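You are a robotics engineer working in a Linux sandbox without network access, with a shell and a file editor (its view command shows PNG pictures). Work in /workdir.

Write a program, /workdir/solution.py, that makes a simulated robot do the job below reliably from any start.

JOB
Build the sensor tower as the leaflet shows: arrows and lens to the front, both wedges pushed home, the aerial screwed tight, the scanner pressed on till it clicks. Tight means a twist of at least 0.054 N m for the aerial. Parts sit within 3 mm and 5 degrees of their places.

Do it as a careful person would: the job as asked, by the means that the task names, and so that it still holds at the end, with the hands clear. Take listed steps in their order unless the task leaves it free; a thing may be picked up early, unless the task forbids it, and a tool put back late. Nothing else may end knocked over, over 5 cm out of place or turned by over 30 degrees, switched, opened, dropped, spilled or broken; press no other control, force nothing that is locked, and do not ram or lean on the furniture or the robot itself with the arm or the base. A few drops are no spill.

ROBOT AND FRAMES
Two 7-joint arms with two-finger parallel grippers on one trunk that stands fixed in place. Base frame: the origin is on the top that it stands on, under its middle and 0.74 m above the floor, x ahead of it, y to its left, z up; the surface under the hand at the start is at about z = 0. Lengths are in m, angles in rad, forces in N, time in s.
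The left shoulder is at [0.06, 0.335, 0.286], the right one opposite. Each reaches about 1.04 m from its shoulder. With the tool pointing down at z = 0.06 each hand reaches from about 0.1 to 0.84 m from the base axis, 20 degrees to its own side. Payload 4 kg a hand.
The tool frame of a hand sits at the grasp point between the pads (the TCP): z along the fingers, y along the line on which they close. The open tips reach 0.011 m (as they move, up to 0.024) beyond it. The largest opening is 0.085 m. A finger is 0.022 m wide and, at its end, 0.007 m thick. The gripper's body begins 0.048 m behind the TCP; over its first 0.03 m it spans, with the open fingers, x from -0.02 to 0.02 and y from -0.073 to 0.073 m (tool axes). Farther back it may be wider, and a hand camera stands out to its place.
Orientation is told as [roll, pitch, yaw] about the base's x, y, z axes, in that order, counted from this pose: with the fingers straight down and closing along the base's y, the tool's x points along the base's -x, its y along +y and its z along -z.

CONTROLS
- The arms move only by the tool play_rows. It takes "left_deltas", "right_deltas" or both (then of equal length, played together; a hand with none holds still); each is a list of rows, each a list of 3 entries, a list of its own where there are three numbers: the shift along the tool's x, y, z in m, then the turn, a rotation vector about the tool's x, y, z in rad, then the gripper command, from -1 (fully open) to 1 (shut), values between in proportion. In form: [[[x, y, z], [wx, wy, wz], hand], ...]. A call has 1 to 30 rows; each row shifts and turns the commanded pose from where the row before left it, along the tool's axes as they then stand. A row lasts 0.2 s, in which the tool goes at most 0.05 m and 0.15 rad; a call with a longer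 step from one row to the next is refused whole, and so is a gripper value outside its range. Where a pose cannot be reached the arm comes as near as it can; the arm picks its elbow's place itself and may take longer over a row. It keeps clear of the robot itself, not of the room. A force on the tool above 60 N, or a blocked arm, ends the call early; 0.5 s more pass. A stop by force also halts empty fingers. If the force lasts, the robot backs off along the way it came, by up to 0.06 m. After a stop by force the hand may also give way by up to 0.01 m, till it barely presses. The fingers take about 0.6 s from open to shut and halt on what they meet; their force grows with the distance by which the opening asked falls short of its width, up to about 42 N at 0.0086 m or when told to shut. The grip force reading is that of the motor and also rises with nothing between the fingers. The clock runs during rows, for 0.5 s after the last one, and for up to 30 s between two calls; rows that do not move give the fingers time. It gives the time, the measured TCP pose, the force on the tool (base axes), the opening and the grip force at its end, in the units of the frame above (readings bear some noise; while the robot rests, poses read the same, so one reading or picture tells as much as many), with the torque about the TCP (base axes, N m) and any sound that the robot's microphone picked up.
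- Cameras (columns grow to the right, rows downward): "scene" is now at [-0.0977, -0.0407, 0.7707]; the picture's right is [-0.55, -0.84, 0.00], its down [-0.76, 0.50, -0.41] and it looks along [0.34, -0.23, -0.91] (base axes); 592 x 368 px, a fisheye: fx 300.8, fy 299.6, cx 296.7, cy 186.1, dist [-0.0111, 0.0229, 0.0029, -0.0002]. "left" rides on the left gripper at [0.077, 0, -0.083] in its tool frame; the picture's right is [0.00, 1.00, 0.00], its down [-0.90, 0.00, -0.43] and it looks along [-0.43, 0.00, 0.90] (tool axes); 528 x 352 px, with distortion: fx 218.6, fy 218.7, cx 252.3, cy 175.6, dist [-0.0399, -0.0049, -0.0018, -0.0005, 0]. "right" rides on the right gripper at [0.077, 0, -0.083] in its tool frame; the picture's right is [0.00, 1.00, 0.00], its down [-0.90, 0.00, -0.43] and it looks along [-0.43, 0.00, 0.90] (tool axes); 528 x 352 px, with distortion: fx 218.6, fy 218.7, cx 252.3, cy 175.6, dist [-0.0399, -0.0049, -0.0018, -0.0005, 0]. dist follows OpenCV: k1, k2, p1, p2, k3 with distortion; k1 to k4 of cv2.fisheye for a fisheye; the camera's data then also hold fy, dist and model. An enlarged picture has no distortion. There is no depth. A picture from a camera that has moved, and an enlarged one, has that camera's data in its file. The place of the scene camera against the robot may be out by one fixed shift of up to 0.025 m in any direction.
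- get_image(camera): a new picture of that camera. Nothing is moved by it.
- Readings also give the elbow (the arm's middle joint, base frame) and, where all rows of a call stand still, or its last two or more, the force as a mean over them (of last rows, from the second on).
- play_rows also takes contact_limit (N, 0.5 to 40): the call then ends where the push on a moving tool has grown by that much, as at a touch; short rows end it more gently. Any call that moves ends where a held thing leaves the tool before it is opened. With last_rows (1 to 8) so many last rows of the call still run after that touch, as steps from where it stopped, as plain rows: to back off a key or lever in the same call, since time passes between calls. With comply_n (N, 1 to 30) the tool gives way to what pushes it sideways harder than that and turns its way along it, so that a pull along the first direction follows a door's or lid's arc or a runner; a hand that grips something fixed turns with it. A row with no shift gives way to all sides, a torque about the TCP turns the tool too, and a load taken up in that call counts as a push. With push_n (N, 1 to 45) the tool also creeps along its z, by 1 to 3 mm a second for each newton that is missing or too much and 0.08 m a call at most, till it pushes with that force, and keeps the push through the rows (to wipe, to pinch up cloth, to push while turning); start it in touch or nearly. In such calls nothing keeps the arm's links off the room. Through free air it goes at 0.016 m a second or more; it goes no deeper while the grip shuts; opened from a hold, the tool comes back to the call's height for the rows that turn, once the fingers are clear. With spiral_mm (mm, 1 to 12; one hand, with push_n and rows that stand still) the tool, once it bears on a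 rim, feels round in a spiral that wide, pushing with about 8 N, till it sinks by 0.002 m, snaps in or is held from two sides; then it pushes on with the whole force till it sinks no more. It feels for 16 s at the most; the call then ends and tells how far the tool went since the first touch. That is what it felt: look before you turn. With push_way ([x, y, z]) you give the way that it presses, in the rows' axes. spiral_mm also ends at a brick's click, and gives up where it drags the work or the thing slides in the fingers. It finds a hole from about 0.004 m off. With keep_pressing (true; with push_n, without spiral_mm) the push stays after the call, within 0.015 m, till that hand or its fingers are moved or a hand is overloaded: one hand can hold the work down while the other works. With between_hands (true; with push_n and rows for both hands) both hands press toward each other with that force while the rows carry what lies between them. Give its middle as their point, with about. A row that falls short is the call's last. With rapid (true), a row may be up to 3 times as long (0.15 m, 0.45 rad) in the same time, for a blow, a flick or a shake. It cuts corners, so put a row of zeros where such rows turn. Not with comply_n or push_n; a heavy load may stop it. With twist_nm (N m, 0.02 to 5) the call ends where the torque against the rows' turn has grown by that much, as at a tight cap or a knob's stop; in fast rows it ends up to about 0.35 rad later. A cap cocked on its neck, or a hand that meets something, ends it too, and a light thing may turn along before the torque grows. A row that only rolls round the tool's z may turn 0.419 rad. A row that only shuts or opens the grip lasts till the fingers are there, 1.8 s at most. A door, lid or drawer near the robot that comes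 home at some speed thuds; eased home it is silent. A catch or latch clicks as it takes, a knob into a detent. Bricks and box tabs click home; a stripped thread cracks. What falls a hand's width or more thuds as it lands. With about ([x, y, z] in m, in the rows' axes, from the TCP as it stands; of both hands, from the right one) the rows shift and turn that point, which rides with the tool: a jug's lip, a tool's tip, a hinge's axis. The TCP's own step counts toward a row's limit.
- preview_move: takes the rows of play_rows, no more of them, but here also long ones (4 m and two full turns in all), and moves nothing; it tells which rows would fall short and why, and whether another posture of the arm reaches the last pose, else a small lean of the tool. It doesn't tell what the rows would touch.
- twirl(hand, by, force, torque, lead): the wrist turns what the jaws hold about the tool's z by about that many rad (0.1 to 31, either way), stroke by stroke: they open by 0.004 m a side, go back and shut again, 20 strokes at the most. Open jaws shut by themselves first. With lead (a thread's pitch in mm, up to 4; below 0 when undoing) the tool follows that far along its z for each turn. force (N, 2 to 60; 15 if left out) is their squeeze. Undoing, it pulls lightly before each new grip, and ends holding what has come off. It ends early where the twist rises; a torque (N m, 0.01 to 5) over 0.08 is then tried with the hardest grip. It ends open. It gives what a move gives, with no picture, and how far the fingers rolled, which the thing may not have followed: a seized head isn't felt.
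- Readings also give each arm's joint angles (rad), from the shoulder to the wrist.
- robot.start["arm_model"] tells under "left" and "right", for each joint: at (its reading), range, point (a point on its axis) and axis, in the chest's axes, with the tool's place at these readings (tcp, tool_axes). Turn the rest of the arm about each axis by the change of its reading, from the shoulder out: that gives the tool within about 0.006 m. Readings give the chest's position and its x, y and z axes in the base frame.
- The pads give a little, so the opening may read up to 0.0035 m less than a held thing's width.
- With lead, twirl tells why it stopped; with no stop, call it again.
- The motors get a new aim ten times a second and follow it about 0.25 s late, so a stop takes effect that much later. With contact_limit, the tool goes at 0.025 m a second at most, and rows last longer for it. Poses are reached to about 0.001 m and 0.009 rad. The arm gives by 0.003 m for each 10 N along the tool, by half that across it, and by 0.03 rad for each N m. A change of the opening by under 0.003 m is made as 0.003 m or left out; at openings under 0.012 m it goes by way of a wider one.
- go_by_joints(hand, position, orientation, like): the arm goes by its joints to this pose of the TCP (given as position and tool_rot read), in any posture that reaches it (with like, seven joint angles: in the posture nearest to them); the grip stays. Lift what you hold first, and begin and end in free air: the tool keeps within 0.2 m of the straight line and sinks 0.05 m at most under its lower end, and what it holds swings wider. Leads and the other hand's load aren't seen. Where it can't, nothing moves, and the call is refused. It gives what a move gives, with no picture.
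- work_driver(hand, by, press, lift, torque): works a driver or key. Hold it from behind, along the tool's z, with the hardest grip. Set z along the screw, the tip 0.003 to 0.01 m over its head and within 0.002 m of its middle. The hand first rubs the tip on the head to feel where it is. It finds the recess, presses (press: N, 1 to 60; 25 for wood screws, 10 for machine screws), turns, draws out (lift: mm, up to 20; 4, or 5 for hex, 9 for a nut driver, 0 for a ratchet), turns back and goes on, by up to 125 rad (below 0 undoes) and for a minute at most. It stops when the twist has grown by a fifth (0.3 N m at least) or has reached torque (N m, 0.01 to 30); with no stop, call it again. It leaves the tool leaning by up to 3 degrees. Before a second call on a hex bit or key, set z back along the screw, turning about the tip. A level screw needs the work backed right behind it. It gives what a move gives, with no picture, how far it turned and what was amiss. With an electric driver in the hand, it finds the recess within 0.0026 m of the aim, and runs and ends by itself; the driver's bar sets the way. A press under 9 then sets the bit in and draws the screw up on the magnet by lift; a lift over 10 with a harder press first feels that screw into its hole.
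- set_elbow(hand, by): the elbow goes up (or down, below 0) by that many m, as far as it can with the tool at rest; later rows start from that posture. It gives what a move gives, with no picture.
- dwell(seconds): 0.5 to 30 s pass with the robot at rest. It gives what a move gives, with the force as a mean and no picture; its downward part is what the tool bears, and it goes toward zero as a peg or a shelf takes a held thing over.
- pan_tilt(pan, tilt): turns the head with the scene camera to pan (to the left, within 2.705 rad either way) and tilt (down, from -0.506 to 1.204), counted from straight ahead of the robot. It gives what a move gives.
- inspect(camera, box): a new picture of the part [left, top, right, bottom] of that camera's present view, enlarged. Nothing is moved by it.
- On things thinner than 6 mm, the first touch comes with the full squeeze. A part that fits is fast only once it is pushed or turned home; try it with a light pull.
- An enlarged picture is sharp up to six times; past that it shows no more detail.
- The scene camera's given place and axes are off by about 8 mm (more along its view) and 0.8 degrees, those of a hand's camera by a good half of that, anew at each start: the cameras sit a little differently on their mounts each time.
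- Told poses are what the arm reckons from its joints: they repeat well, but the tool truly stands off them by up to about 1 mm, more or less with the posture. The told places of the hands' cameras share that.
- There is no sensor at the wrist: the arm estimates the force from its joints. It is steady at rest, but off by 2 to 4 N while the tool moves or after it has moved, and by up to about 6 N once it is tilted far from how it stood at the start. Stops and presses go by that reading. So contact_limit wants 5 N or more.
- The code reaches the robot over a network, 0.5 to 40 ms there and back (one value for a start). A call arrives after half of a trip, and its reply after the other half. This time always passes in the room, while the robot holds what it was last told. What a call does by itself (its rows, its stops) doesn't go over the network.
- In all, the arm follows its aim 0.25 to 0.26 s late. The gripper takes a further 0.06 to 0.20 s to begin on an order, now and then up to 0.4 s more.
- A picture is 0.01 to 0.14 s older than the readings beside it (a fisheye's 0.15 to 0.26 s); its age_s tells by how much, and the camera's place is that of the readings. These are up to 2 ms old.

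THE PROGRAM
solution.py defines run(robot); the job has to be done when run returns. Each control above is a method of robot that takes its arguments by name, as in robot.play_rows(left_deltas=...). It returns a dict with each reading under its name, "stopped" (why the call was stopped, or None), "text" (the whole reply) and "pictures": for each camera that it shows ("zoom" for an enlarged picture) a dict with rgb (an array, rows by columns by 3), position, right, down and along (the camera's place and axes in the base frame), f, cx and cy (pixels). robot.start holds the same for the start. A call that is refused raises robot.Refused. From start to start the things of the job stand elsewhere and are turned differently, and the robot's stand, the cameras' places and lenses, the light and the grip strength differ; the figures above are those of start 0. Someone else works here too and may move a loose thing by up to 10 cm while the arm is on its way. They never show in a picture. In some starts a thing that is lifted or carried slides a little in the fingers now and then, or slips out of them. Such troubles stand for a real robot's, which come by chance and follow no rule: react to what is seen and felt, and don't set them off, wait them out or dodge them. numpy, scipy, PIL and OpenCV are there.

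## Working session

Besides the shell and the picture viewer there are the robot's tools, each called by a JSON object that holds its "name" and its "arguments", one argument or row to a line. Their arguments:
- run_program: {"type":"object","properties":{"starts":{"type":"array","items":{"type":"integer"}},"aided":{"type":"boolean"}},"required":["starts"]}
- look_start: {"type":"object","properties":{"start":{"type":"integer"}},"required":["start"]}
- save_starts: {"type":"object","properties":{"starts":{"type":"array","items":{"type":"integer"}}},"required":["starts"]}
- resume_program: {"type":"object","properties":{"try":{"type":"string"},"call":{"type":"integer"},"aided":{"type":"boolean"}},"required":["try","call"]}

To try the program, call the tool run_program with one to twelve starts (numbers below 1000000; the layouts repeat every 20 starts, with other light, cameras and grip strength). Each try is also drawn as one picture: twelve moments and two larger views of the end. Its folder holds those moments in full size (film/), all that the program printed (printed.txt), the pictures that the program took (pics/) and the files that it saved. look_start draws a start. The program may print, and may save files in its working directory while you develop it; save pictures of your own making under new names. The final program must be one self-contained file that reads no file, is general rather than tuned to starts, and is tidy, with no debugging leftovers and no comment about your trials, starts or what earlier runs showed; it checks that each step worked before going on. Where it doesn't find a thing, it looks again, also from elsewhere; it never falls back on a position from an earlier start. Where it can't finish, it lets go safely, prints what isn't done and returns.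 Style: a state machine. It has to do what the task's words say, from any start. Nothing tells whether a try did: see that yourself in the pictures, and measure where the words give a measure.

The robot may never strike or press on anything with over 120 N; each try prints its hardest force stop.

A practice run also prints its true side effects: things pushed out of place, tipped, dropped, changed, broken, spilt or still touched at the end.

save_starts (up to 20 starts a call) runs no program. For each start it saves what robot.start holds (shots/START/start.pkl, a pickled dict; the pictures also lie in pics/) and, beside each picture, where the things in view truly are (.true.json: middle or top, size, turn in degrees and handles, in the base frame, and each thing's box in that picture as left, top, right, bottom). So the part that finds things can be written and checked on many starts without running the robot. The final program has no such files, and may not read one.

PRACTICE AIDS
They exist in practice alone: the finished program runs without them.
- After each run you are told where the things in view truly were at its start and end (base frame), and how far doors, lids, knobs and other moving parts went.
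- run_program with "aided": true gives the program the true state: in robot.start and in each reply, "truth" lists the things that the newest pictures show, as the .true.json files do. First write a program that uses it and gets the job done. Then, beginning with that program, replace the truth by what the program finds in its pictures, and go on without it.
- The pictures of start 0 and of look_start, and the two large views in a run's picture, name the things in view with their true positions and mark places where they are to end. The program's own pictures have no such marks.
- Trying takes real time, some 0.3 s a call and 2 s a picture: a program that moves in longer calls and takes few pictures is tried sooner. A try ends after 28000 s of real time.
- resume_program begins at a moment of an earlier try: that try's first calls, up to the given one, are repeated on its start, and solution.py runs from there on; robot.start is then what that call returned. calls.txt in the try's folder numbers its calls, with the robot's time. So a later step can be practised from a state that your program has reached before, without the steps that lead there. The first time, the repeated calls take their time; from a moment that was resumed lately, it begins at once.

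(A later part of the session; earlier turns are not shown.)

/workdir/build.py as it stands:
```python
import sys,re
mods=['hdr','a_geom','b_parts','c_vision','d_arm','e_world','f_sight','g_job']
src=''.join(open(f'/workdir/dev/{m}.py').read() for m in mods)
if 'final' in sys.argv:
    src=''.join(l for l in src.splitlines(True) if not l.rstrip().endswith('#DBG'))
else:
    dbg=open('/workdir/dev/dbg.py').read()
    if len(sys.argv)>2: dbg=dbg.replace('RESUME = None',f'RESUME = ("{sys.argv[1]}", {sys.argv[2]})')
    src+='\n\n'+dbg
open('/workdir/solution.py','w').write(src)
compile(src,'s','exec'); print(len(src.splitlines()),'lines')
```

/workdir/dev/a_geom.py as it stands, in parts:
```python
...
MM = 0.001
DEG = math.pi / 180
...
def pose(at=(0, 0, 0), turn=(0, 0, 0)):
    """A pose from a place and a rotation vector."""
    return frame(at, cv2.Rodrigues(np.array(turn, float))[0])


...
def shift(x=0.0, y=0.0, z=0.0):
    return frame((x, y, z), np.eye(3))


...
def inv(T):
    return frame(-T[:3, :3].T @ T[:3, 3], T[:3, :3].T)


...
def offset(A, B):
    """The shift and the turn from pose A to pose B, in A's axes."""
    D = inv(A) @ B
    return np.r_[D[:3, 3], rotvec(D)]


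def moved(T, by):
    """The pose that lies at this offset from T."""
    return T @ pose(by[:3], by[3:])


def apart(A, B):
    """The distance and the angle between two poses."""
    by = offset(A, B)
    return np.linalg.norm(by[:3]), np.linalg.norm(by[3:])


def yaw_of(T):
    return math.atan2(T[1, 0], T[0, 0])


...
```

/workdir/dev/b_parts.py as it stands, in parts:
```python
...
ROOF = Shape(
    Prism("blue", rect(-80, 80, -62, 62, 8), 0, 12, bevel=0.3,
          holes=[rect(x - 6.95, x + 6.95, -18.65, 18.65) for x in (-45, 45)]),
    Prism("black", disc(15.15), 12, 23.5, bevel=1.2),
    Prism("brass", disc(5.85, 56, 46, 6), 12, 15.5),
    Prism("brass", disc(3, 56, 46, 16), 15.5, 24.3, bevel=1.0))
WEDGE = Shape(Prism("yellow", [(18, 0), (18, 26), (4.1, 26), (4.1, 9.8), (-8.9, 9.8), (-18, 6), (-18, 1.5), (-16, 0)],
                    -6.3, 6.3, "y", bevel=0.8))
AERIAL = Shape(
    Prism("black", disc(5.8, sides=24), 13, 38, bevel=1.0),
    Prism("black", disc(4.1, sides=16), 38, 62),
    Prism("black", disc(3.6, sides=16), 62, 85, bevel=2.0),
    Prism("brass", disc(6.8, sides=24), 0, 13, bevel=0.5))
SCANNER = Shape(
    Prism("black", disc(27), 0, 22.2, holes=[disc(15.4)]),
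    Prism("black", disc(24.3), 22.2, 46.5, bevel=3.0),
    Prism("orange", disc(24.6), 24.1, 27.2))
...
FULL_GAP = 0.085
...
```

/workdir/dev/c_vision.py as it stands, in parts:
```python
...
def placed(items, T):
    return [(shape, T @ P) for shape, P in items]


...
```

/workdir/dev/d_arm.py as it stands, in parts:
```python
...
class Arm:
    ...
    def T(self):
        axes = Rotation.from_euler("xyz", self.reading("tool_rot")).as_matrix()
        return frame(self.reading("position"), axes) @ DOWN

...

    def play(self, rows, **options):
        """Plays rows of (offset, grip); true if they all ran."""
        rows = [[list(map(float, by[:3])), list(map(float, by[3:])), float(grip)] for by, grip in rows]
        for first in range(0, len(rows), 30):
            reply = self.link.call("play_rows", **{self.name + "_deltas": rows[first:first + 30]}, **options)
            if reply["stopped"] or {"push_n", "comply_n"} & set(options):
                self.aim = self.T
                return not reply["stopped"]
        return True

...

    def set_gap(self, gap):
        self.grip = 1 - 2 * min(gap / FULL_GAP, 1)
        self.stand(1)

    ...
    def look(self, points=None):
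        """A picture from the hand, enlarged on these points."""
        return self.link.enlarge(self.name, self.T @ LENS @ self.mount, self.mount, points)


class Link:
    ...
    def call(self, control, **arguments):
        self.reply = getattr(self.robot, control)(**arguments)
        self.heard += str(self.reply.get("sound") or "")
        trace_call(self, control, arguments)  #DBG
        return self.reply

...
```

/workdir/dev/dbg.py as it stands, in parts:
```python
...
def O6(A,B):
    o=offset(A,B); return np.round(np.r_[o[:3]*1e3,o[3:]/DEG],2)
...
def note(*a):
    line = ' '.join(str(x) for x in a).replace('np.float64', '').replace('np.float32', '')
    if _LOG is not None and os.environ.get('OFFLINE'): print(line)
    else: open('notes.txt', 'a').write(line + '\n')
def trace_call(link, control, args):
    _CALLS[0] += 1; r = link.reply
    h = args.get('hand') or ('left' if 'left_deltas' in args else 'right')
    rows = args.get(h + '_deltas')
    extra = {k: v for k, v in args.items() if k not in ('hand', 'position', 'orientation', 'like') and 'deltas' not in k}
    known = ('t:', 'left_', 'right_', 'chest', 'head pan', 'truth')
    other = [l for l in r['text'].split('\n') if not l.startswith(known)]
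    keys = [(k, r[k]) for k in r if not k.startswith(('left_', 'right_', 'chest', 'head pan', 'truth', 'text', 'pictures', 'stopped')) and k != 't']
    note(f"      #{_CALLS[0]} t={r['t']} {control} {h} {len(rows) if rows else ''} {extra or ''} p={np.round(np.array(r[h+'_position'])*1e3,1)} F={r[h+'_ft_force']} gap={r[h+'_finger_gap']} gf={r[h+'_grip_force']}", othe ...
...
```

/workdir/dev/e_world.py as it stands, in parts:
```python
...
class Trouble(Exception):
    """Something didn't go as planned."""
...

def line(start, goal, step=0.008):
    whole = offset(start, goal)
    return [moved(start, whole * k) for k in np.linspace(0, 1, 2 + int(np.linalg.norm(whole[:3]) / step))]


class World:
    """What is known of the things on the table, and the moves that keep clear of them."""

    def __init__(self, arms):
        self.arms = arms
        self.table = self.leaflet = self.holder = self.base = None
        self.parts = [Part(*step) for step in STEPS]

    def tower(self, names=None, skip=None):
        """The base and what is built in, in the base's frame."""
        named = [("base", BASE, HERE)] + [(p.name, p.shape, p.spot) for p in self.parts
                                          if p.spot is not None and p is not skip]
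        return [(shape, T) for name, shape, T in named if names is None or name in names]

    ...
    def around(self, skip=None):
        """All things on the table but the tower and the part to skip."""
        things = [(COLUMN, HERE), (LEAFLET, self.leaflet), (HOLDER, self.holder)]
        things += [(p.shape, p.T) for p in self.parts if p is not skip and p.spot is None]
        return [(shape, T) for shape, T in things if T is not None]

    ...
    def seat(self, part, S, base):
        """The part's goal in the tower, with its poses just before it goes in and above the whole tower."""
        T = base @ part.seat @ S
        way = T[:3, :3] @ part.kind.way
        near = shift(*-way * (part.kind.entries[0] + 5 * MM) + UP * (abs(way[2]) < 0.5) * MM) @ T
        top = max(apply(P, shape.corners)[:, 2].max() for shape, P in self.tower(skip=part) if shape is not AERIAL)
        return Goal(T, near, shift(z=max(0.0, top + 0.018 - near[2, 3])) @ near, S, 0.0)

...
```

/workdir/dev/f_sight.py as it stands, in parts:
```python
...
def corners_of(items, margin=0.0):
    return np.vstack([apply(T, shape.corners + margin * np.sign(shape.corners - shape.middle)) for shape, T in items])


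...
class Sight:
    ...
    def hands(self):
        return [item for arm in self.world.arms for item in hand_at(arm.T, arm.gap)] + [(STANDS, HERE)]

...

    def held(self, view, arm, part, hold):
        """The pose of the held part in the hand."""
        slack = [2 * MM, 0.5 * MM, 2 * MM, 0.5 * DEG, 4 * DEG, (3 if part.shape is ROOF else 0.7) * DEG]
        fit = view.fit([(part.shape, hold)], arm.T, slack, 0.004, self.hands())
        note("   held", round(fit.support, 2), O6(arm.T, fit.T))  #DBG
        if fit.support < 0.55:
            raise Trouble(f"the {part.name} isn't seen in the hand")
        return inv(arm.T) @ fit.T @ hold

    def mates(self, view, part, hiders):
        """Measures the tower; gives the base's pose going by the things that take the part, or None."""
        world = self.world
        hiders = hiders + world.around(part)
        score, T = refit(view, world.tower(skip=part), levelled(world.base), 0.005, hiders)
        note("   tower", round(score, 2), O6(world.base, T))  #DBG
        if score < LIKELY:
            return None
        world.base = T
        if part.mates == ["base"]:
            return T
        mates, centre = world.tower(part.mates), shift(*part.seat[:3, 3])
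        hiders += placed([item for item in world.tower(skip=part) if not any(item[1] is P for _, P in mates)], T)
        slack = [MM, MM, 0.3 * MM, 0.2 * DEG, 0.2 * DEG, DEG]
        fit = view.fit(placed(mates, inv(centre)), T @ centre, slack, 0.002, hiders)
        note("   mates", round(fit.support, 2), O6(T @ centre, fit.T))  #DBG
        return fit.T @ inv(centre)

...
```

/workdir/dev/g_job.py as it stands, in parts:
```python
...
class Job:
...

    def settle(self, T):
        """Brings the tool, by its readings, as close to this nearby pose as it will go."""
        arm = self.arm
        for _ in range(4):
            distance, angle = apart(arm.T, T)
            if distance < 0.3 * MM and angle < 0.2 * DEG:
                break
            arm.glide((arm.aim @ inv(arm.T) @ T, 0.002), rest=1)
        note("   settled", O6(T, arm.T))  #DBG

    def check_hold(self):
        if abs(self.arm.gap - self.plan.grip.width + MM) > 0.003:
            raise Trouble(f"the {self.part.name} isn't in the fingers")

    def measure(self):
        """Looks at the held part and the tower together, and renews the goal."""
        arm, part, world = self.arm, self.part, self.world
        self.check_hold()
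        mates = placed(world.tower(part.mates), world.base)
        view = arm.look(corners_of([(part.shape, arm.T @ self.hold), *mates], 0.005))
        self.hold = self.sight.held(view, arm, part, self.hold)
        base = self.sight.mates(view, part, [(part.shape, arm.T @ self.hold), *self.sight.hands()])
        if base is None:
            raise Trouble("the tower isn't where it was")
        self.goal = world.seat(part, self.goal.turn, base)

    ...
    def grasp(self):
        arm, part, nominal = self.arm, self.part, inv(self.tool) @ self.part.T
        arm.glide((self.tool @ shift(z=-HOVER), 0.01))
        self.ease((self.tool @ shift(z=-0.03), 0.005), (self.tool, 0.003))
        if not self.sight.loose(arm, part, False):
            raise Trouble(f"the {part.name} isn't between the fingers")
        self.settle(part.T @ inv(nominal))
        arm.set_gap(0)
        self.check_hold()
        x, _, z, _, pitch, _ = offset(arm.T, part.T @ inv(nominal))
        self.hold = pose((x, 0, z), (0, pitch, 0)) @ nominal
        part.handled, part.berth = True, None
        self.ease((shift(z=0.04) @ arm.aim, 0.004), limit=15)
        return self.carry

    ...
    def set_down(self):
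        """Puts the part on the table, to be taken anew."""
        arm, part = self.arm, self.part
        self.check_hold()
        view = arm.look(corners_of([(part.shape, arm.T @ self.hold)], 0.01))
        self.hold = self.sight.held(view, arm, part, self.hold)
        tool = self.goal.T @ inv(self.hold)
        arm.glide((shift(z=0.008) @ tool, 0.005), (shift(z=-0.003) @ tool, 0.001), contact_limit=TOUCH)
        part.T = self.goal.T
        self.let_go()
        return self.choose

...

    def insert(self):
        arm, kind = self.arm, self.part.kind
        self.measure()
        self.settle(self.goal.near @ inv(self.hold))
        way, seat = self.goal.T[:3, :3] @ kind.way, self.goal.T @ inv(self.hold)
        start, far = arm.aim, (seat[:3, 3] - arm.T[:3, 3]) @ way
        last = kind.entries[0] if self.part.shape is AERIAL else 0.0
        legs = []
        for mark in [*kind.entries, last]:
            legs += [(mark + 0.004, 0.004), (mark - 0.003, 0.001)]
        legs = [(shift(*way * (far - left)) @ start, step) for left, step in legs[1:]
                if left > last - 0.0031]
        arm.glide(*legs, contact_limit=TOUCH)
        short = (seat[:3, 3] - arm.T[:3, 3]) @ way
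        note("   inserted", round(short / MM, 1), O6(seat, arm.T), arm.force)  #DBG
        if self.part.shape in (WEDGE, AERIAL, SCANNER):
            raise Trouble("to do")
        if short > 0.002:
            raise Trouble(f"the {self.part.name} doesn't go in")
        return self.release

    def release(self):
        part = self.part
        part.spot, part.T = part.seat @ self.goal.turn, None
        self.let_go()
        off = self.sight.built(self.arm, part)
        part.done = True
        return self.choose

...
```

```bash
cd /workdir; cut -c1-260 runs/010_start0/notes.txt
```

```text
== begin None call 0 t=0.0
      #1 t=7.5 go_by_joints left   p=[467.1 328.6 693.3] F=[-1.2, 0.3, -0.5] gap=0.0851 gf=0.1   
      #2 t=15.1 go_by_joints right   p=[ 467.6 -329.2  693.6] F=[-3.5, 1.8, 2.8] gap=0.0851 gf=0.1   
      #3 t=16.5 pan_tilt right  {'pan': 0.0, 'tilt': 1.204} p=[ 467.7 -329.1  693.3] F=[-3.5, 1.6, 2.8] gap=0.0851 gf=0.1   
      #4 view scene f=138
      #5 view scene f=339
room [297.4 -69.7  -5.   -0.5  -0.6  -0.8] 0.9 [583.  -72.    5.6  -0.2  -0.  -90.1] 0.98
      #6 view scene f=354
      #7 view scene f=808
      #8 view scene f=908
      #9 view scene f=813
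      #10 view scene f=918
      #11 view scene f=999
      #12 view scene f=913
   seek BASE [(1.51), (1.35), (0.93), (0.65)] [ 224.1  -68.     0.     0.     0.  -177.7]
      #13 view scene f=1716
   round [(1.68), (0.37), (1.46), (0.36)] [0.94 0.13 0.15 0.12]
   seek HOLDER [(1.45), (0.45), (0.45), (0.4)] [347.1 164.4  -0.1   0.   -0.  -90.6]
      #14 view scene f=1432
   round [(1.71), (0.65)] [0.15 0.   0.  ]
== calibrate None call 14 t=16.5
      #15 t=27.8 go_by_joints left   p=[251.  -23.8 188. ] F=[-1.3, 0.0, -0.9] gap=0.0851 gf=0.1   
      #16 view left f=256
   calibrate 0.97 [ 226.2  -56.6    0.7    0.1   -0.5 -176.8]
      #17 t=34.4 go_by_joints left   p=[ 251.5 -114.3  187.7] F=[-0.6, 1.0, -0.8] gap=0.0851 gf=0.1   
      #18 view left f=280
   calibrate 0.92 [ 229.9  -52.2    0.9   -0.6   -0.1 -176.8]
      #19 t=41.6 go_by_joints left   p=[174.5 -55.2 187.4] F=[-1.2, 1.1, -0.5] gap=0.0851 gf=0.1   
      #20 view left f=279
   calibrate 0.91 [ 231.5  -57.9    1.     0.3    0.3 -176.9]
mount left [ 1.  -1.  -0.3  0.3  0.2  0.1] [ 229.4  -55.4    0.     0.     0.  -176.8] [ 0.3 -0.3 -0.1  0.9  0.5  0.2  0.4 -0.  -0.2 -0.3 -0.4  0.3 -0.1  0.1 -0.3 -0.5 -0.4 -0.  -0.2 -0.2  0.2  0.   0.1 -0.3]
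      #21 t=48.5 go_by_joints left   p=[467.2 328.8 693.6] F=[-1.2, -0.5, 1.5] gap=0.0851 gf=0.1   
      #22 t=55.6 go_by_joints right   p=[ 242.7 -105.9  187.3] F=[-1.2, -0.2, 1.1] gap=0.0851 gf=0.0   
      #23 view right f=318
   calibrate 0.89 [ 226.3  -54.2   -2.8   -0.4    0.  -176.7]
      #24 t=62.2 go_by_joints right   p=[266.  -18.7 187.9] F=[-0.5, -0.3, -0.4] gap=0.0851 gf=0.1   
      #25 view right f=245
   calibrate 0.94 [ 228.7  -58.6   -2.8    0.1   -0.4 -176.7]
      #26 t=69.2 go_by_joints right   p=[177.4 -54.9 188.3] F=[0.7, 1.4, 0.1] gap=0.0851 gf=0.1   
      #27 view right f=338
   calibrate 0.89 [ 231.8  -53.3   -2.6    0.1    0.4 -176.7]
mount right [-2.4  0.6 -3.4  0.3  0.   0.1] [ 229.1  -55.6    0.     0.     0.  -176.7] [-0.8  0.2 -1.1  0.9  0.1  0.3  0.3  0.5 -0.3 -0.3  0.1 -0.   0.4 -0.4 -0.2 -0.2 -0.3  0.2 -0.6 -0.2  0.2  0.1  0.3 -0.1]
      #28 t=75.8 go_by_joints right   p=[ 467.  -328.9  694.1] F=[-2.9, 2.1, 3.3] gap=0.0851 gf=0.0   
      #29 view scene f=1416
head [ -3.1 -11.3  -2.9  -0.6  -0.7  -0.6] 0.98
== survey None call 29 t=75.8
      #30 view scene f=357
      #31 view scene f=801
      #32 view scene f=919
      #33 view scene f=827
      #34 view scene f=920
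      #35 view scene f=1006
      #36 view scene f=922
   still BASE 1.51 [ 0.37 -0.69  0.06  0.01  0.02 -0.1 ]
   still HOLDER 0.66 [-2.47 -0.28 -0.06 -0.01 -0.01  0.77]
   seek HOLDER [(1.49), (0.46), (0.44), (0.43)] [349.2 180.1   0.   -0.   -0.  -89.9]
      #37 view scene f=1447
   round [(1.72), (0.65)] [0.15 0.   0.  ]
   seek ROOF [(1.73), (1.58), (1.5), (1.45), (0.62)] [ 405.7 -271.8    0.1    0.1   -0.1  -87.9]
   seek SCANNER [(1.84), (1.83), (1.81), (0.48), (0.42)] [187.7 127.6   0.    0.   -0.   -9. ]
   seek CAMERA [(1.83), (1.71), (1.42), (1.39), (1.26)] [ 406.   -19.8   -0.     0.     0.  -121.3]
   seek GYRO [(1.86), (1.85), (1.83), (1.82), (1.79)] [ 167.  -197.4   -0.     0.    -0.    51.8]
   seek WEDGE [(1.9), (1.89), (1.83), (1.82), (1.25)] [ 293.9 -314.1   -0.     0.    -0.  -118.9]
   seek WEDGE [(1.83), (1.82), (1.22), (1.05), (0.9)] [ 328.3 -436.4   -0.     0.     0.   -96.6]
== choose None call 37 t=75.8
== approach gyro module call 37 t=75.8
      #38 t=86.5 play_rows left 1  p=[467.5 328.6 693.2] F=[-1.3, -0.4, 1.5] gap=0.0603 gf=0.0 ["left joints allow a turn about the tool's z of: [3.84, -3.84]"] [("left joints allow a turn about the tool's z of", [3.84, -3.84])] 
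      #39 t=90.7 go_by_joints left   p=[ 166.4 -197.7  101.9] F=[-2.4, 2.1, 0.4] gap=0.0603 gf=0.1   
      #40 view left f=664
   round [(1.59), (1.52)] [0.95 0.2 ]
   loose 1.59 [-0.08  0.53 -0.88  0.17 -0.    0.11] [ 166.6 -197.1   -0.9    0.2   -0.    51.9]
== grasp gyro module call 40 t=90.7
      #41 t=91.5 play_rows left 1  p=[ 167.1 -197.5  100.7] F=[-1.6, 1.0, -0.1] gap=0.0603 gf=0.0 ["left joints allow a turn about the tool's z of: [4.538, -2.793]"] [("left joints allow a turn about the tool's z of", [4.538, -2.793])] 
      #42 t=95.6 play_rows left 18 {'contact_limit': 7} p=[ 166.8 -197.2   30.3] F=[-0.1, 0.4, 0.6] gap=0.0603 gf=0.0 ["left joints allow a turn about the tool's z of: [4.538, -2.793]"] [("left joints allow a turn about the tool's z of", [4.538, -2.793])] 
      #43 view left f=411
   loose 1.57 [ 0.33  0.52  0.19  0.09 -0.03  0.15] [ 166.3 -196.5   -0.7    0.3   -0.    52. ]
      #44 t=96.8 play_rows left 3  p=[ 165.9 -196.6   31.5] F=[-1.8, 0.3, -0.7] gap=0.0603 gf=0.1 ["left joints allow a turn about the tool's z of: [4.538, -2.793]"] [("left joints allow a turn about the tool's z of", [4.538, -2.793])] 
      #45 t=97.7 play_rows left 2  p=[ 166.9 -196.4   31.4] F=[-3.1, 0.3, -0.8] gap=0.0603 gf=0.0 ["left joints allow a turn about the tool's z of: [4.538, -2.793]"] [("left joints allow a turn about the tool's z of", [4.538, -2.793])] 
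      #46 t=98.8 play_rows left 3  p=[ 166.6 -196.7   31.2] F=[-1.1, -0.9, -0.9] gap=0.0603 gf=0.0 ["left joints allow a turn about the tool's z of: [4.538, -2.793]"] [("left joints allow a turn about the tool's z of", [4.538, -2.793])] 
      #47 t=99.9 play_rows left 3  p=[ 166.5 -196.9   30. ] F=[-1.1, 1.0, -0.3] gap=0.0603 gf=0.0 ["left joints allow a turn about the tool's z of: [4.538, -2.793]"] [("left joints allow a turn about the tool's z of", [4.538, -2.793])] 
   settled [ 0.21  0.19  1.01  0.25 -0.07 -0.31]
      #48 t=101.5 play_rows left 1  p=[ 166.4 -196.9   30.1] F=[-1.1, 1.1, -0.2] gap=0.044 gf=41.6 ["left joints allow a turn about the tool's z of: [4.538, -2.793]"] [("left joints allow a turn about the tool's z of", [4.538, -2.793])] 
      #49 t=104.2 play_rows left 11 {'contact_limit': 15} p=[ 166.2 -196.8   70.1] F=[-0.4, -0.9, -0.9] gap=0.044 gf=41.0 ["left joints allow a turn about the tool's z of: [4.538, -2.793]"] [("left joints allow a turn about the tool's z of", [4.538, -2.793])] 
== carry gyro module call 49 t=104.2
      #50 t=110.8 go_by_joints left   p=[229.2 -55.6  70.2] F=[-1.5, -0.9, -2.4] gap=0.044 gf=41.3   
== lower gyro module call 50 t=110.8
      #51 view left f=255
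   held 0.98 [ 0.01  0.37 -0.34 -0.2  -0.08  0.35]
   tower 1.69 [-0.55  0.06  1.14 -0.14 -0.01 -0.07]
      #52 t=111.6 play_rows left 1  p=[229.1 -55.7  70.2] F=[-1.0, 0.7, 0.7] gap=0.044 gf=41.7 ["left joints allow a turn about the tool's z of: [6.283, -1.047]"] [("left joints allow a turn about the tool's z of", [6.283, -1.047])] 
      #53 t=112.7 play_rows left 3 {'contact_limit': 7} p=[229.3 -55.9  57.8] F=[-0.3, 0.3, -1.2] gap=0.044 gf=41.9 ["left joints allow a turn about the tool's z of: [6.283, -1.047]"] [("left joints allow a turn about the tool's z of", [6.283, -1.047])] 
== insert gyro module call 53 t=112.7
      #54 view left f=221
   held 0.98 [ 0.42 -0.02 -0.21 -0.08 -0.24  0.14]
   tower 1.67 [ 0.07  0.01 -0.12  0.03  0.   -0.01]
      #55 t=113.9 play_rows left 3  p=[229.3 -55.9  57.8] F=[-1.4, 0.4, 0.7] gap=0.044 gf=41.8 ["left joints allow a turn about the tool's z of: [6.283, -1.047]"] [("left joints allow a turn about the tool's z of", [6.283, -1.047])] 
      #56 t=114.8 play_rows left 2  p=[229.3 -55.9  57.9] F=[-1.5, 0.4, 0.7] gap=0.044 gf=41.6 ["left joints allow a turn about the tool's z of: [6.283, -1.047]"] [("left joints allow a turn about the tool's z of", [6.283, -1.047])] 
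      #57 t=115.7 play_rows left 2  p=[229.2 -56.   57.8] F=[-2.1, 2.7, -0.8] gap=0.044 gf=41.2 ["left joints allow a turn about the tool's z of: [6.283, -1.047]"] [("left joints allow a turn about the tool's z of", [6.283, -1.047])] 
      #58 t=116.8 play_rows left 3  p=[229.3 -55.9  57.7] F=[0.2, 1.6, -1.0] gap=0.044 gf=41.5 ["left joints allow a turn about the tool's z of: [6.283, -1.047]"] [("left joints allow a turn about the tool's z of", [6.283, -1.047])] 
   settled [ 0.12  0.05  0.08  0.23 -0.07 -0.1 ]
      #59 t=120.7 play_rows left 17 {'contact_limit': 7} p=[229.7 -56.3  46.6] F=[-1.0, 1.2, 4.1] gap=0.044 gf=41.6 ["left joints allow a turn about the tool's z of: [6.283, -1.047]"] [("left joints allow a turn about the tool's z of", [6.283, -1.047])] 
   inserted -0.7 [-0.33  0.43  0.68  0.11 -0.24 -0.16] [-1.   1.2  4.1]
== release gyro module call 59 t=120.7
      #60 t=122.1 play_rows left 1  p=[229.6 -56.1  46.7] F=[-1.9, 0.6, -0.9] gap=0.0529 gf=0.0 ["left joints allow a turn about the tool's z of: [6.283, -1.047]"] [("left joints allow a turn about the tool's z of", [6.283, -1.047])] 
      #61 t=125.6 play_rows left 15 {'contact_limit': 12} p=[229.4 -56.4 115.1] F=[0.0, -0.4, -1.2] gap=0.0529 gf=0.0 ["left joints allow a turn about the tool's z of: [6.283, -1.047]"] [("left joints allow a turn about the tool's z of", [6.283, -1.047])] 
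      #62 view left f=342
   built 1.58 0.94 0.37 [-0.21 -0.9   1.38 -0.79  0.36  0.03]
== choose gyro module call 62 t=125.6
== approach left wall call 62 t=125.6
      #63 t=126.8 play_rows left 1  p=[229.5 -56.5 115.1] F=[-1.8, -1.7, -0.2] gap=0.0289 gf=0.1 ["left joints allow a turn about the tool's z of: [6.283, -1.047]"] [("left joints allow a turn about the tool's z of", [6.283, -1.047])] 
      #64 t=130.0 go_by_joints left   p=[425.1 195.6 200.2] F=[-1.2, 0.3, 0.2] gap=0.0289 gf=0.1   
      #65 view left f=321
   holder 1.51 [ 0.3  -0.54  0.29 -0.16  0.15 -0.19]
   loose 1.95 [ 0.25  0.31 -0.09 -0.02  0.05  0.02] [424.8 194.5  11.9  -0.    0.  -90.4]
== grasp left wall call 65 t=130.0
      #66 t=130.9 play_rows left 1  p=[424.9 193.7 199.7] F=[-2.6, -0.4, -0.7] gap=0.0289 gf=0.0 ["left joints allow a turn about the tool's z of: [6.283, -2.443]"] [("left joints allow a turn about the tool's z of", [6.283, -2.443])] 
      #67 t=135.2 play_rows left 19 {'contact_limit': 7} p=[425.1 194.3 129.5] F=[-0.4, 0.3, -0.8] gap=0.0289 gf=0.0 ["left joints allow a turn about the tool's z of: [6.109, -2.269]"] [("left joints allow a turn about the tool's z of", [6.109, -2.269])] 
      #68 view left f=211
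   loose 1.97 [ 0.24  0.11 -0.14 -0.01  0.04  0.08] [424.9 194.2  11.8  -0.    0.1 -90.3]
      #69 t=136.2 play_rows left 2  p=[424.9 194.6 129.5] F=[-1.6, 0.4, -0.2] gap=0.0289 gf=0.0 ["left joints allow a turn about the tool's z of: [6.109, -2.269]"] [("left joints allow a turn about the tool's z of", [6.109, -2.269])] 
      #70 t=137.1 play_rows left 2  p=[424.8 193.7 129.4] F=[-2.0, 0.0, -0.8] gap=0.0289 gf=0.2 ["left joints allow a turn about the tool's z of: [6.109, -2.269]"] [("left joints allow a turn about the tool's z of", [6.109, -2.269])] 
      #71 t=138.0 play_rows left 2  p=[424.7 193.8 129.3] F=[-1.6, -0.3, -0.5] gap=0.0289 gf=0.0 ["left joints allow a turn about the tool's z of: [6.109, -2.269]"] [("left joints allow a turn about the tool's z of", [6.109, -2.269])] 
      #72 t=139.1 play_rows left 3  p=[424.9 193.9 129.5] F=[-0.6, -0.4, -0.7] gap=0.0289 gf=0.1 ["left joints allow a turn about the tool's z of: [6.109, -2.269]"] [("left joints allow a turn about the tool's z of", [6.109, -2.269])] 
   settled [-0.15 -0.09 -0.09 -0.04  0.2  -0.2 ]
      #73 t=140.0 play_rows left 1  p=[425.  193.9 129.5] F=[-0.5, -0.6, -0.7] gap=0.0129 gf=42.1 ["left joints allow a turn about the tool's z of: [6.109, -2.269]"] [("left joints allow a turn about the tool's z of", [6.109, -2.269])] 
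      #74 t=142.7 play_rows left 11 {'contact_limit': 15} p=[425.2 194.  169.5] F=[-0.8, -1.6, -3.4] gap=0.0129 gf=41.6 ["left joints allow a turn about the tool's z of: [6.283, -2.443]"] [("left joints allow a turn about the tool's z of", [6.283, -2.443])] 
== carry left wall call 74 t=142.7
      #75 t=144.8 go_by_joints left   p=[425.8 193.9 289.2] F=[-1.8, 0.0, -2.0] gap=0.0129 gf=42.2   
      #76 t=147.7 go_by_joints left   p=[274.  -53.8 173.7] F=[-1.6, 0.2, -1.1] gap=0.0129 gf=41.2   
== lower left wall call 76 t=147.7
      #77 view left f=232
   held 0.77 [0.53 0.31 0.35 0.24 0.21 0.04]
   tower 1.77 [ 0.75 -0.57 -0.72  0.09 -0.01 -0.01]
      #78 t=148.5 play_rows left 1  p=[273.2 -53.7 174.1] F=[-0.6, -0.1, -1.5] gap=0.0129 gf=41.5 ["left joints allow a turn about the tool's z of: [6.283, -1.222]"] [("left joints allow a turn about the tool's z of", [6.283, -1.222])] 
      #79 t=150.4 play_rows left 7 {'contact_limit': 7} p=[273.3 -53.2 139. ] F=[-1.8, -0.5, -2.7] gap=0.0129 gf=41.6 ["left joints allow a turn about the tool's z of: [6.283, -1.222]"] [("left joints allow a turn about the tool's z of", [6.283, -1.222])] 
== insert left wall call 79 t=150.4
      #80 view left f=231
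   held 0.83 [-0.13  0.    3.06  0.15  0.36 -0.02]
   tower 1.61 [-0.18  0.39  0.21 -0.   -0.   -0.01]
      #81 t=151.6 play_rows left 3  p=[274.7 -54.  142.7] F=[-0.6, 1.1, -1.2] gap=0.0129 gf=42.2 ["left joints allow a turn about the tool's z of: [6.283, -1.222]"] [("left joints allow a turn about the tool's z of", [6.283, -1.222])] 
      #82 t=152.8 play_rows left 3  p=[273.1 -53.5 142.9] F=[-0.6, 1.9, -1.5] gap=0.0129 gf=41.7 ["left joints allow a turn about the tool's z of: [6.283, -1.222]"] [("left joints allow a turn about the tool's z of", [6.283, -1.222])] 
      #83 t=153.8 play_rows left 3  p=[273.6 -53.3 142.1] F=[-2.0, 1.7, -2.3] gap=0.0129 gf=41.8 ["left joints allow a turn about the tool's z of: [6.283, -1.222]"] [("left joints allow a turn about the tool's z of", [6.283, -1.222])] 
      #84 t=155.0 play_rows left 3  p=[273.5 -54.3 142.6] F=[-2.5, 0.6, -0.6] gap=0.0129 gf=41.9 ["left joints allow a turn about the tool's z of: [6.283, -1.222]"] [("left joints allow a turn about the tool's z of", [6.283, -1.222])] 
   settled [-0.64 -0.25 -0.04 -0.33 -0.09  0.28]
      #85 t=156.9 play_rows left 18 {'contact_limit': 7} p=[273.9 -54.  139.2] F=[-1.1, 0.2, -0.3] gap=0.0129 gf=41.9 ["left joints allow a turn about the tool's z of: [6.283, -1.222]", "stopped in row 7 (left hand): the force on the tool changed by as much as
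   inserted 13.6 [ -0.46   0.26 -13.64  -0.27   0.14   0.28] [-1.1  0.2 -0.3]
```

```bash
cd /workdir; grep "#85" runs/010_start0/notes.txt; python show.py 010 77 80 54 68
```

```text
      #85 t=156.9 play_rows left 18 {'contact_limit': 7} p=[273.9 -54.  139.2] F=[-1.1, 0.2, -0.3] gap=0.0129 gf=41.9 ["left joints allow a turn about the tool's z of: [6.283, -1.222]", "stopped in row 7 (left hand): the force on the tool changed by as much as was asked; the commanded pose now lies on the row's line, as far along as the tool got"] [("left joints allow a turn about the tool's z of", [6.283, -1.222])] 
```

View /workdir/m.png

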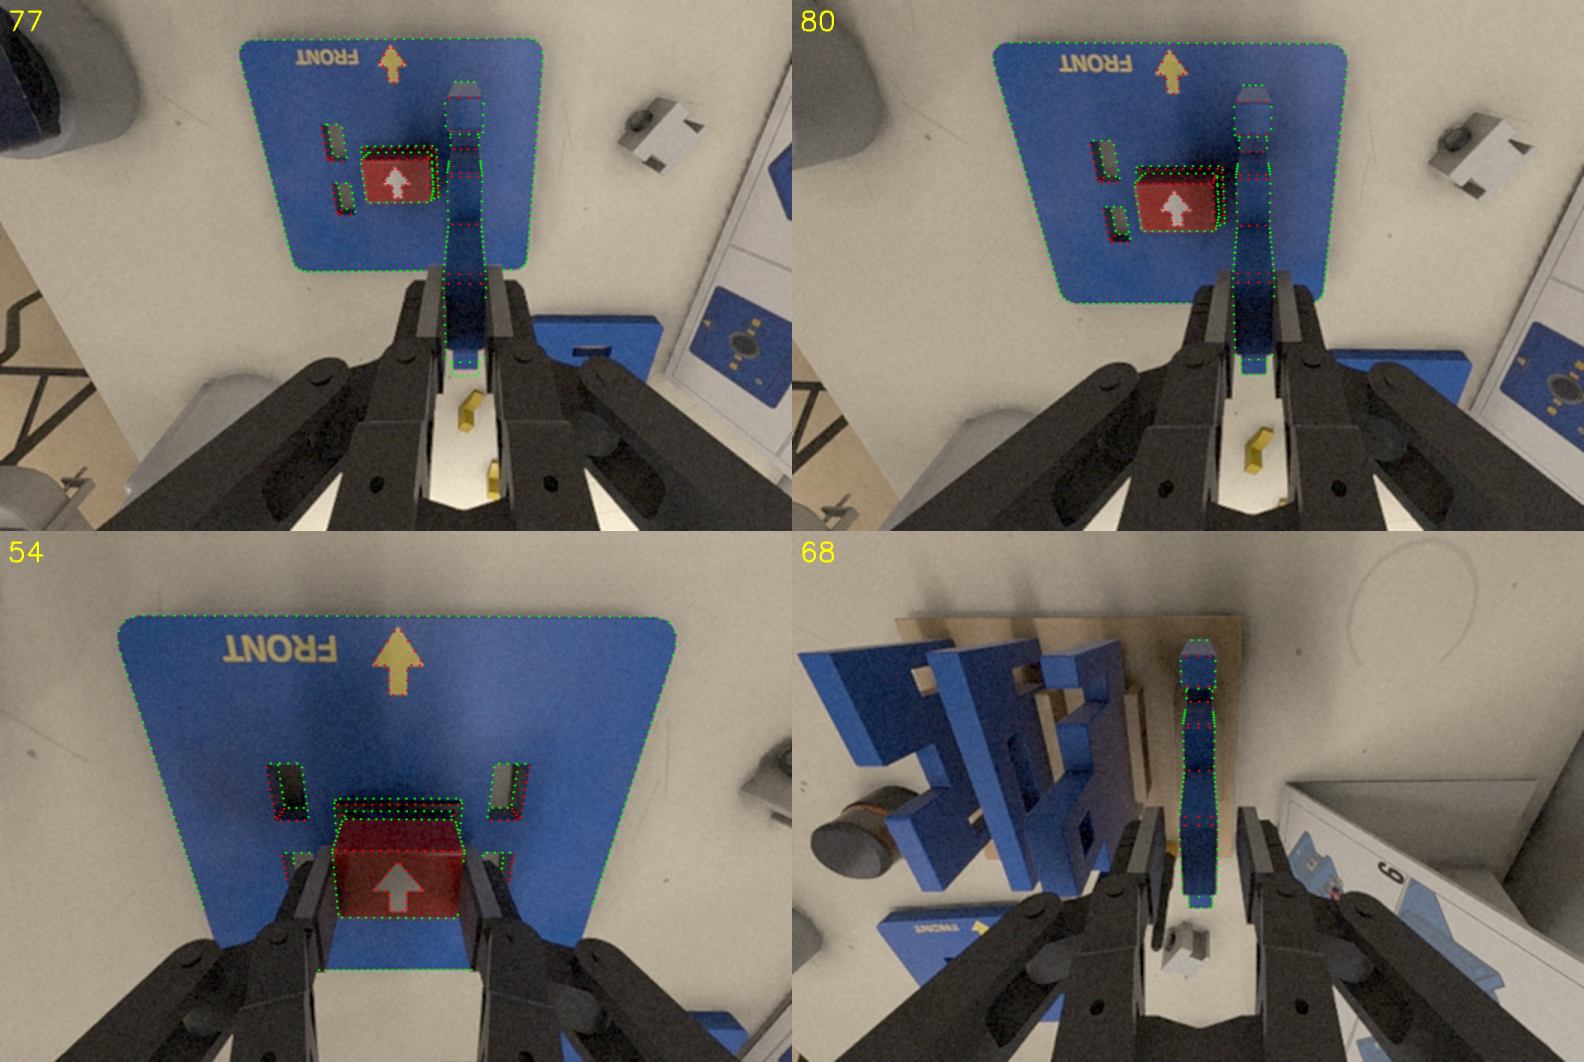

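```bash
cd /workdir; cat > solution.py <<'E'
def run(robot):
    print([k for k in robot.start])
    z=[[0,0,0],[0,0,0],1]
    r=robot.play_rows(left_deltas=[z]*5,push_n=10,spiral_mm=3)
    print('\n'.join(l for l in r['text'].split('\n') if not l.startswith(('right_','chest','head'))), r['stopped'])
    r=robot.play_rows(left_deltas=[z]*5,push_n=10)
    print('\n'.join(l for l in r['text'].split('\n') if not l.startswith(('right_','chest','head'))), r['stopped'])
E
```

```text
(no output)
```

{"name": "resume_program", "arguments": {
  "try": "010_start0",
  "call": 85
}}

```text
start 0: the program ran to its end; ended at 176 s after 2 calls; force stops 0; side effects: tw wall b is still touched; picture: runs/011_start0/film.png
truly, at the start (base frame, m): tower base middle [0.229, -0.056, 0.011], turned -177.0 degrees; gyro module middle [0.167, -0.197, 0.011], turned 52.0 degrees; tabbed side wall middle [0.375, 0.195, 0.07], turned -90.0 degrees; tabbed side wall middle [0.425, 0.195, 0.07], turned -90.0 degrees; notched front panel middle [0.275, 0.195, 0.047], turned -90.0 degrees; windowed rear panel middle [0.325, 0.195, 0.047], turned -90.0 degrees; camera middle [0.406, -0.02, 0.015], turned -122.0 degrees; roof plate middle [0.405, -0.272, 0.012], turned -88.0 degrees; wedge middle [0.294, -0.314, 0.013], turned -118.0 degrees; wedge middle [0.328, -0.436, 0.013], turned -97.0 degrees; laser scanner middle [0.189, 0.128, 0.024], turned -82.0 degrees; aerial middle [0.4, 0.103, 0.055], turned -90.0 degrees; leaflet middle [0.584, -0.055, 0.133], turned -90.0 degrees; panel holder middle [0.35, 0.18, 0.017], turned -90.0 degrees
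truly, at the end (base frame, m): tower base middle [0.227, -0.056, 0.011], turned -177.0 degrees; gyro module middle [0.228, -0.056, 0.028], turned -177.0 degrees; tabbed side wall middle [0.375, 0.195, 0.07], turned -90.0 degrees; tabbed side wall middle [0.272, -0.054, 0.063], turned -87.0 degrees; notched front panel middle [0.275, 0.195, 0.047], turned -90.0 degrees; windowed rear panel middle [0.325, 0.195, 0.047], turned -90.0 degrees; camera middle [0.406, -0.02, 0.015], turned -122.0 degrees; roof plate middle [0.405, -0.272, 0.012], turned -88.0 degrees; wedge middle [0.294, -0.314, 0.013], turned -118.0 degrees; wedge middle [0.328, -0.436, 0.013], turned -97.0 degrees; laser scanner middle [0.189, 0.128, 0.024], turned -82.0 degrees; aerial middle [0.4, 0.103, 0.055], turned -90.0 degrees; panel holder middle [0.35, 0.18, 0.017], turned -90.0 degrees; leaflet middle [0.584, -0.055, 0.133], turned -90.0 degrees
['stopped', 'text', 't', 'left_position', 'left_tool_rot', 'left_ft_force', 'left_moment', 'left_finger_gap', 'left_grip_force', 'left_joint angles', 'left_elbow', 'right_position', 'right_tool_rot', 'right_ft_force', 'right_moment', 'right_finger_gap', 'right_grip_force', 'right_joint angles', 'right_elbow', "left joints allow a turn about the tool's z of", 'chest position', 'chest axes', 'head pan, tilt', 'stopped in row 7 (left hand)', 'pictures', 'arm_model']
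t: 174.8
left_position: [0.2709, -0.0543, 0.1274]
left_tool_rot: [0.01, -0.009, -1.536]
left_ft_force: [-2.2, -3.8, 6.6]
left_mean force: [-1.42, 0.4, 5.95]
left_moment: [0.01, -0.31, 0.23]
left_finger_gap: 0.0129
left_grip_force: 41.9
left_joint angles: [1.086, 0.511, 0.023, 1.815, -0.009, 0.803, -2.665]
left_elbow: [0.1608, 0.1502, 0.653]
left joints allow a turn about the tool's z of: [6.283, -1.222]
the left tool went since the first touch: [-0.0028, 0.0006, -0.0004] None
t: 176.3
left_position: [0.2707, -0.0543, 0.1274]
left_tool_rot: [0.014, -0.007, -1.526]
left_ft_force: [-2.4, -2.1, 10.5]
left_mean force: [-2.22, -2.45, 8.87]
left_moment: [0.13, -0.38, 0.04]
left_finger_gap: 0.0129
left_grip_force: 41.5
left_joint angles: [1.093, 0.51, 0.03, 1.817, -0.007, 0.801, -2.681]
left_elbow: [0.1589, 0.1499, 0.6531]
left joints allow a turn about the tool's z of: [6.283, -1.222] None
```

```bash
cd /workdir; python - <<'E'
s=open('dev/f_sight.py').read()
a=s.index('    def held('); b=s.index('    def mates(')
s=s[:a]+'''    def held(self, arm, part, hold):
        """The pose of the held part in the hand; it may have slid from `hold`."""
        view = arm.look(corners_of([(part.shape, arm.T @ hold)], 0.006))
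        items, hiders, yaw = [(part.shape, hold)], self.hands(), (3 if part.shape is ROOF else 0.5) * DEG
        loose = [3 * MM, 0.4 * MM, 3 * MM, 0.2 * DEG, 5 * DEG, yaw]
        fit = view.fit(items, arm.T, loose, 0.003, hiders)
        if fit.support < 0.9 or apart(arm.T, fit.T)[0] > MM:
            slides = [pose((0, 0, z * MM), (0, pitch * DEG, 0)) for z in (0, 3, 6, 9) for pitch in (-8, -4, 0, 4, 8)]
            fits = [view.fit(items, arm.T @ slide, loose, 0.003, hiders) for slide in slides]
            note("   slides", round(fit.support, 2), O6(arm.T, fit.T), [round(f.support, 2) for f in fits])  #DBG
            fit = max([fit, *fits], key=lambda fit: fit.support - 3 * apart(arm.T, fit.T)[0])
        note("   held", round(fit.support, 2), O6(arm.T, fit.T))  #DBG
        if fit.support < 0.55:
            raise Trouble(f"the {part.name} isn't seen in the hand")
        return inv(arm.T) @ fit.T @ hold

'''+s[b:]
s=s.replace('''    def mates(self, view, part, hiders):
        """Measures the tower; gives the base's pose going by the things that take the part, or None."""
        world = self.world
        hiders = hiders + world.around(part)
''','''    def mates(self, arm, part, hold):
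        """Measures the tower; gives the base's pose going by the things that take the part, or None."""
        world = self.world
        view = arm.look(corners_of(placed(world.tower(part.mates), world.base), 0.008))
        hiders = [(part.shape, arm.T @ hold), *self.hands(), *world.around(part)]
''')
open('dev/f_sight.py','w').write(s)
s=open('dev/g_job.py').read()
a=s.index('    def settle('); b=s.index('    def check_hold(')
s=s[:a]+s[b:]
s=s.replace('''        mates = placed(world.tower(part.mates), world.base)
        view = arm.look(corners_of([(part.shape, arm.T @ self.hold), *mates], 0.005))
        self.hold = self.sight.held(view, arm, part, self.hold)
        base = self.sight.mates(view, part, [(part.shape, arm.T @ self.hold), *self.sight.hands()])
''','''        self.hold = self.sight.held(arm, part, self.hold)
        base = self.sight.mates(arm, part, self.hold)
''')
s=s.replace('''        self.settle(part.T @ inv(nominal))
''','''        arm.glide((part.T @ inv(nominal), 0.002))
''')
s=s.replace('''        view = arm.look(corners_of([(part.shape, arm.T @ self.hold)], 0.01))
        self.hold = self.sight.held(view, arm, part, self.hold)
''','''        self.hold = self.sight.held(arm, part, self.hold)
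''')
a=s.index('    def insert('); b=s.index('    def release(')
s=s[:a]+'''    def way(self):
        return self.goal.T[:3, :3] @ self.part.kind.way

    def short(self):
        """How far the held part still is from its seat."""
        return (self.goal.T - self.arm.T @ self.hold)[:3, 3] @ self.way()

    def advance(self, limit):
        """Moves the part on towards its seat till it touches, slowly where it may meet something."""
        start, short = self.arm.aim, self.short()
        marks = [(mark + margin, step) for mark in [*self.part.kind.entries, 0.0]
                 for margin, step in ((0.005, 0.004), (-0.003, 0.001))]
        legs = []
        for left, step in marks:
            if left < min([short] + [gone for gone, _ in legs]):
                legs.append((left, step))
        self.arm.glide(*((shift(*self.way() * (short - left)) @ start, step) for left, step in legs),
                       contact_limit=limit)
        note("   advanced", round(self.short() / MM, 1), O6(self.goal.T, self.arm.T @ self.hold))  #DBG

    def press(self, rows, force, **options):
        self.arm.stand(rows, push_n=force, push_way=(self.way() @ self.arm.T[:3, :3]).tolist(), **options)
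        note("   pressed", round(self.short() / MM, 1), O6(self.goal.T, self.arm.T @ self.hold))  #DBG

    def insert(self):
        self.measure()
        self.arm.glide((self.goal.near @ inv(self.hold), 0.002))
        if self.part.shape in (WEDGE, AERIAL, SCANNER):
            raise Trouble("to do")
        for _ in range(3):
            self.advance(10)
            if self.short() > 0.0015:
                self.measure()
            short = self.short()
            if short < 0.0015:
                return self.release
            self.press(3, 10)
            if self.short() > short - 0.002:
                self.press(5, 10, spiral_mm=3)
        raise Trouble(f"the {self.part.name} doesn't go in")

'''+s[b:]
open('dev/g_job.py','w').write(s)
s=open('dev/d_arm.py').read()
a=s.index('    def play('); b=s.index('    def set_gap(')
s=s[:a]+'''    def play(self, poses, **options):
        """Plays a row to each of these poses; true if they all ran."""
        for first in range(0, len(poses), 30):
            path = [self.aim, *poses[first:first + 30]]
            rows = [[*offset(A, B).reshape(2, 3).tolist(), self.grip] for A, B in zip(path, path[1:])]
            reply = self.link.call("play_rows", **{self.name + "_deltas": rows}, **options)
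            self.aim = self.T if "push_n" in options else path[-1]
            if reply["stopped"]:
                passed = [T for A, B in zip(path, path[1:]) for T in line(A, B, 0.3 * MM)]
                self.aim = min(passed, key=lambda T: np.linalg.norm((T - self.T)[:3, 3]))
                if apart(self.aim, self.T)[0] > 0.002:
                    self.aim = self.T
                return False
            note("      error", O6(self.aim, self.T))  #DBG
        return True

    def glide(self, *legs, **options):
        """Goes in straight lines; each leg is a pose and the step to take towards it in a row."""
        poses = [self.aim]
        for goal, step in legs:
            poses += line(poses[-1], goal, step)[1:]
        return self.play(poses[1:], **options)

    def stand(self, rows, **options):
        return self.play([self.aim] * rows, **options)

'''+s[b:]
s=s.replace("self.grip = 1 - 2 * min(gap / FULL_GAP, 1)\n        self.stand(1)","self.grip = float(1 - 2 * min(gap / FULL_GAP, 1))\n        self.stand(1)")
open('dev/d_arm.py','w').write(s)
s=open('dev/e_world.py').read()
a=s.index('def line('); b=s.index('class World')
s=s[:a]+s[b:]
open('dev/e_world.py','w').write(s)
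s=open('dev/a_geom.py').read()
s=s.replace('''def yaw_of(T):''','''def line(start, goal, step=0.008):
    """Poses from start to goal, at most a step (and three times as many rad) apart."""
    whole = offset(start, goal)
    count = math.ceil(max(np.linalg.norm(whole[:3]), np.linalg.norm(whole[3:]) / 3, 1e-9) / step)
    return [moved(start, whole * k / count) for k in range(count + 1)]


def yaw_of(T):''')
open('dev/a_geom.py','w').write(s)
s=open('dev/dbg.py').read()
s=s.replace("known = ('t:', 'left_', 'right_', 'chest', 'head pan', 'truth')","known = ('t:', 'left_', 'right_', 'chest', 'head pan', 'truth', 'left joints', 'right joints')")
s=s.replace("'truth', 'text', 'pictures', 'stopped'))","'truth', 'text', 'pictures', 'stopped', 'left joints', 'right joints'))")
s=s.replace("other = [l for l in r['text'].split('\\n') if not l.startswith(known)]","other = [l[:110] for l in r['text'].split('\\n') if not l.startswith(known)]")
open('dev/dbg.py','w').write(s)
E
python build.py
```

```text
1736 lines
```

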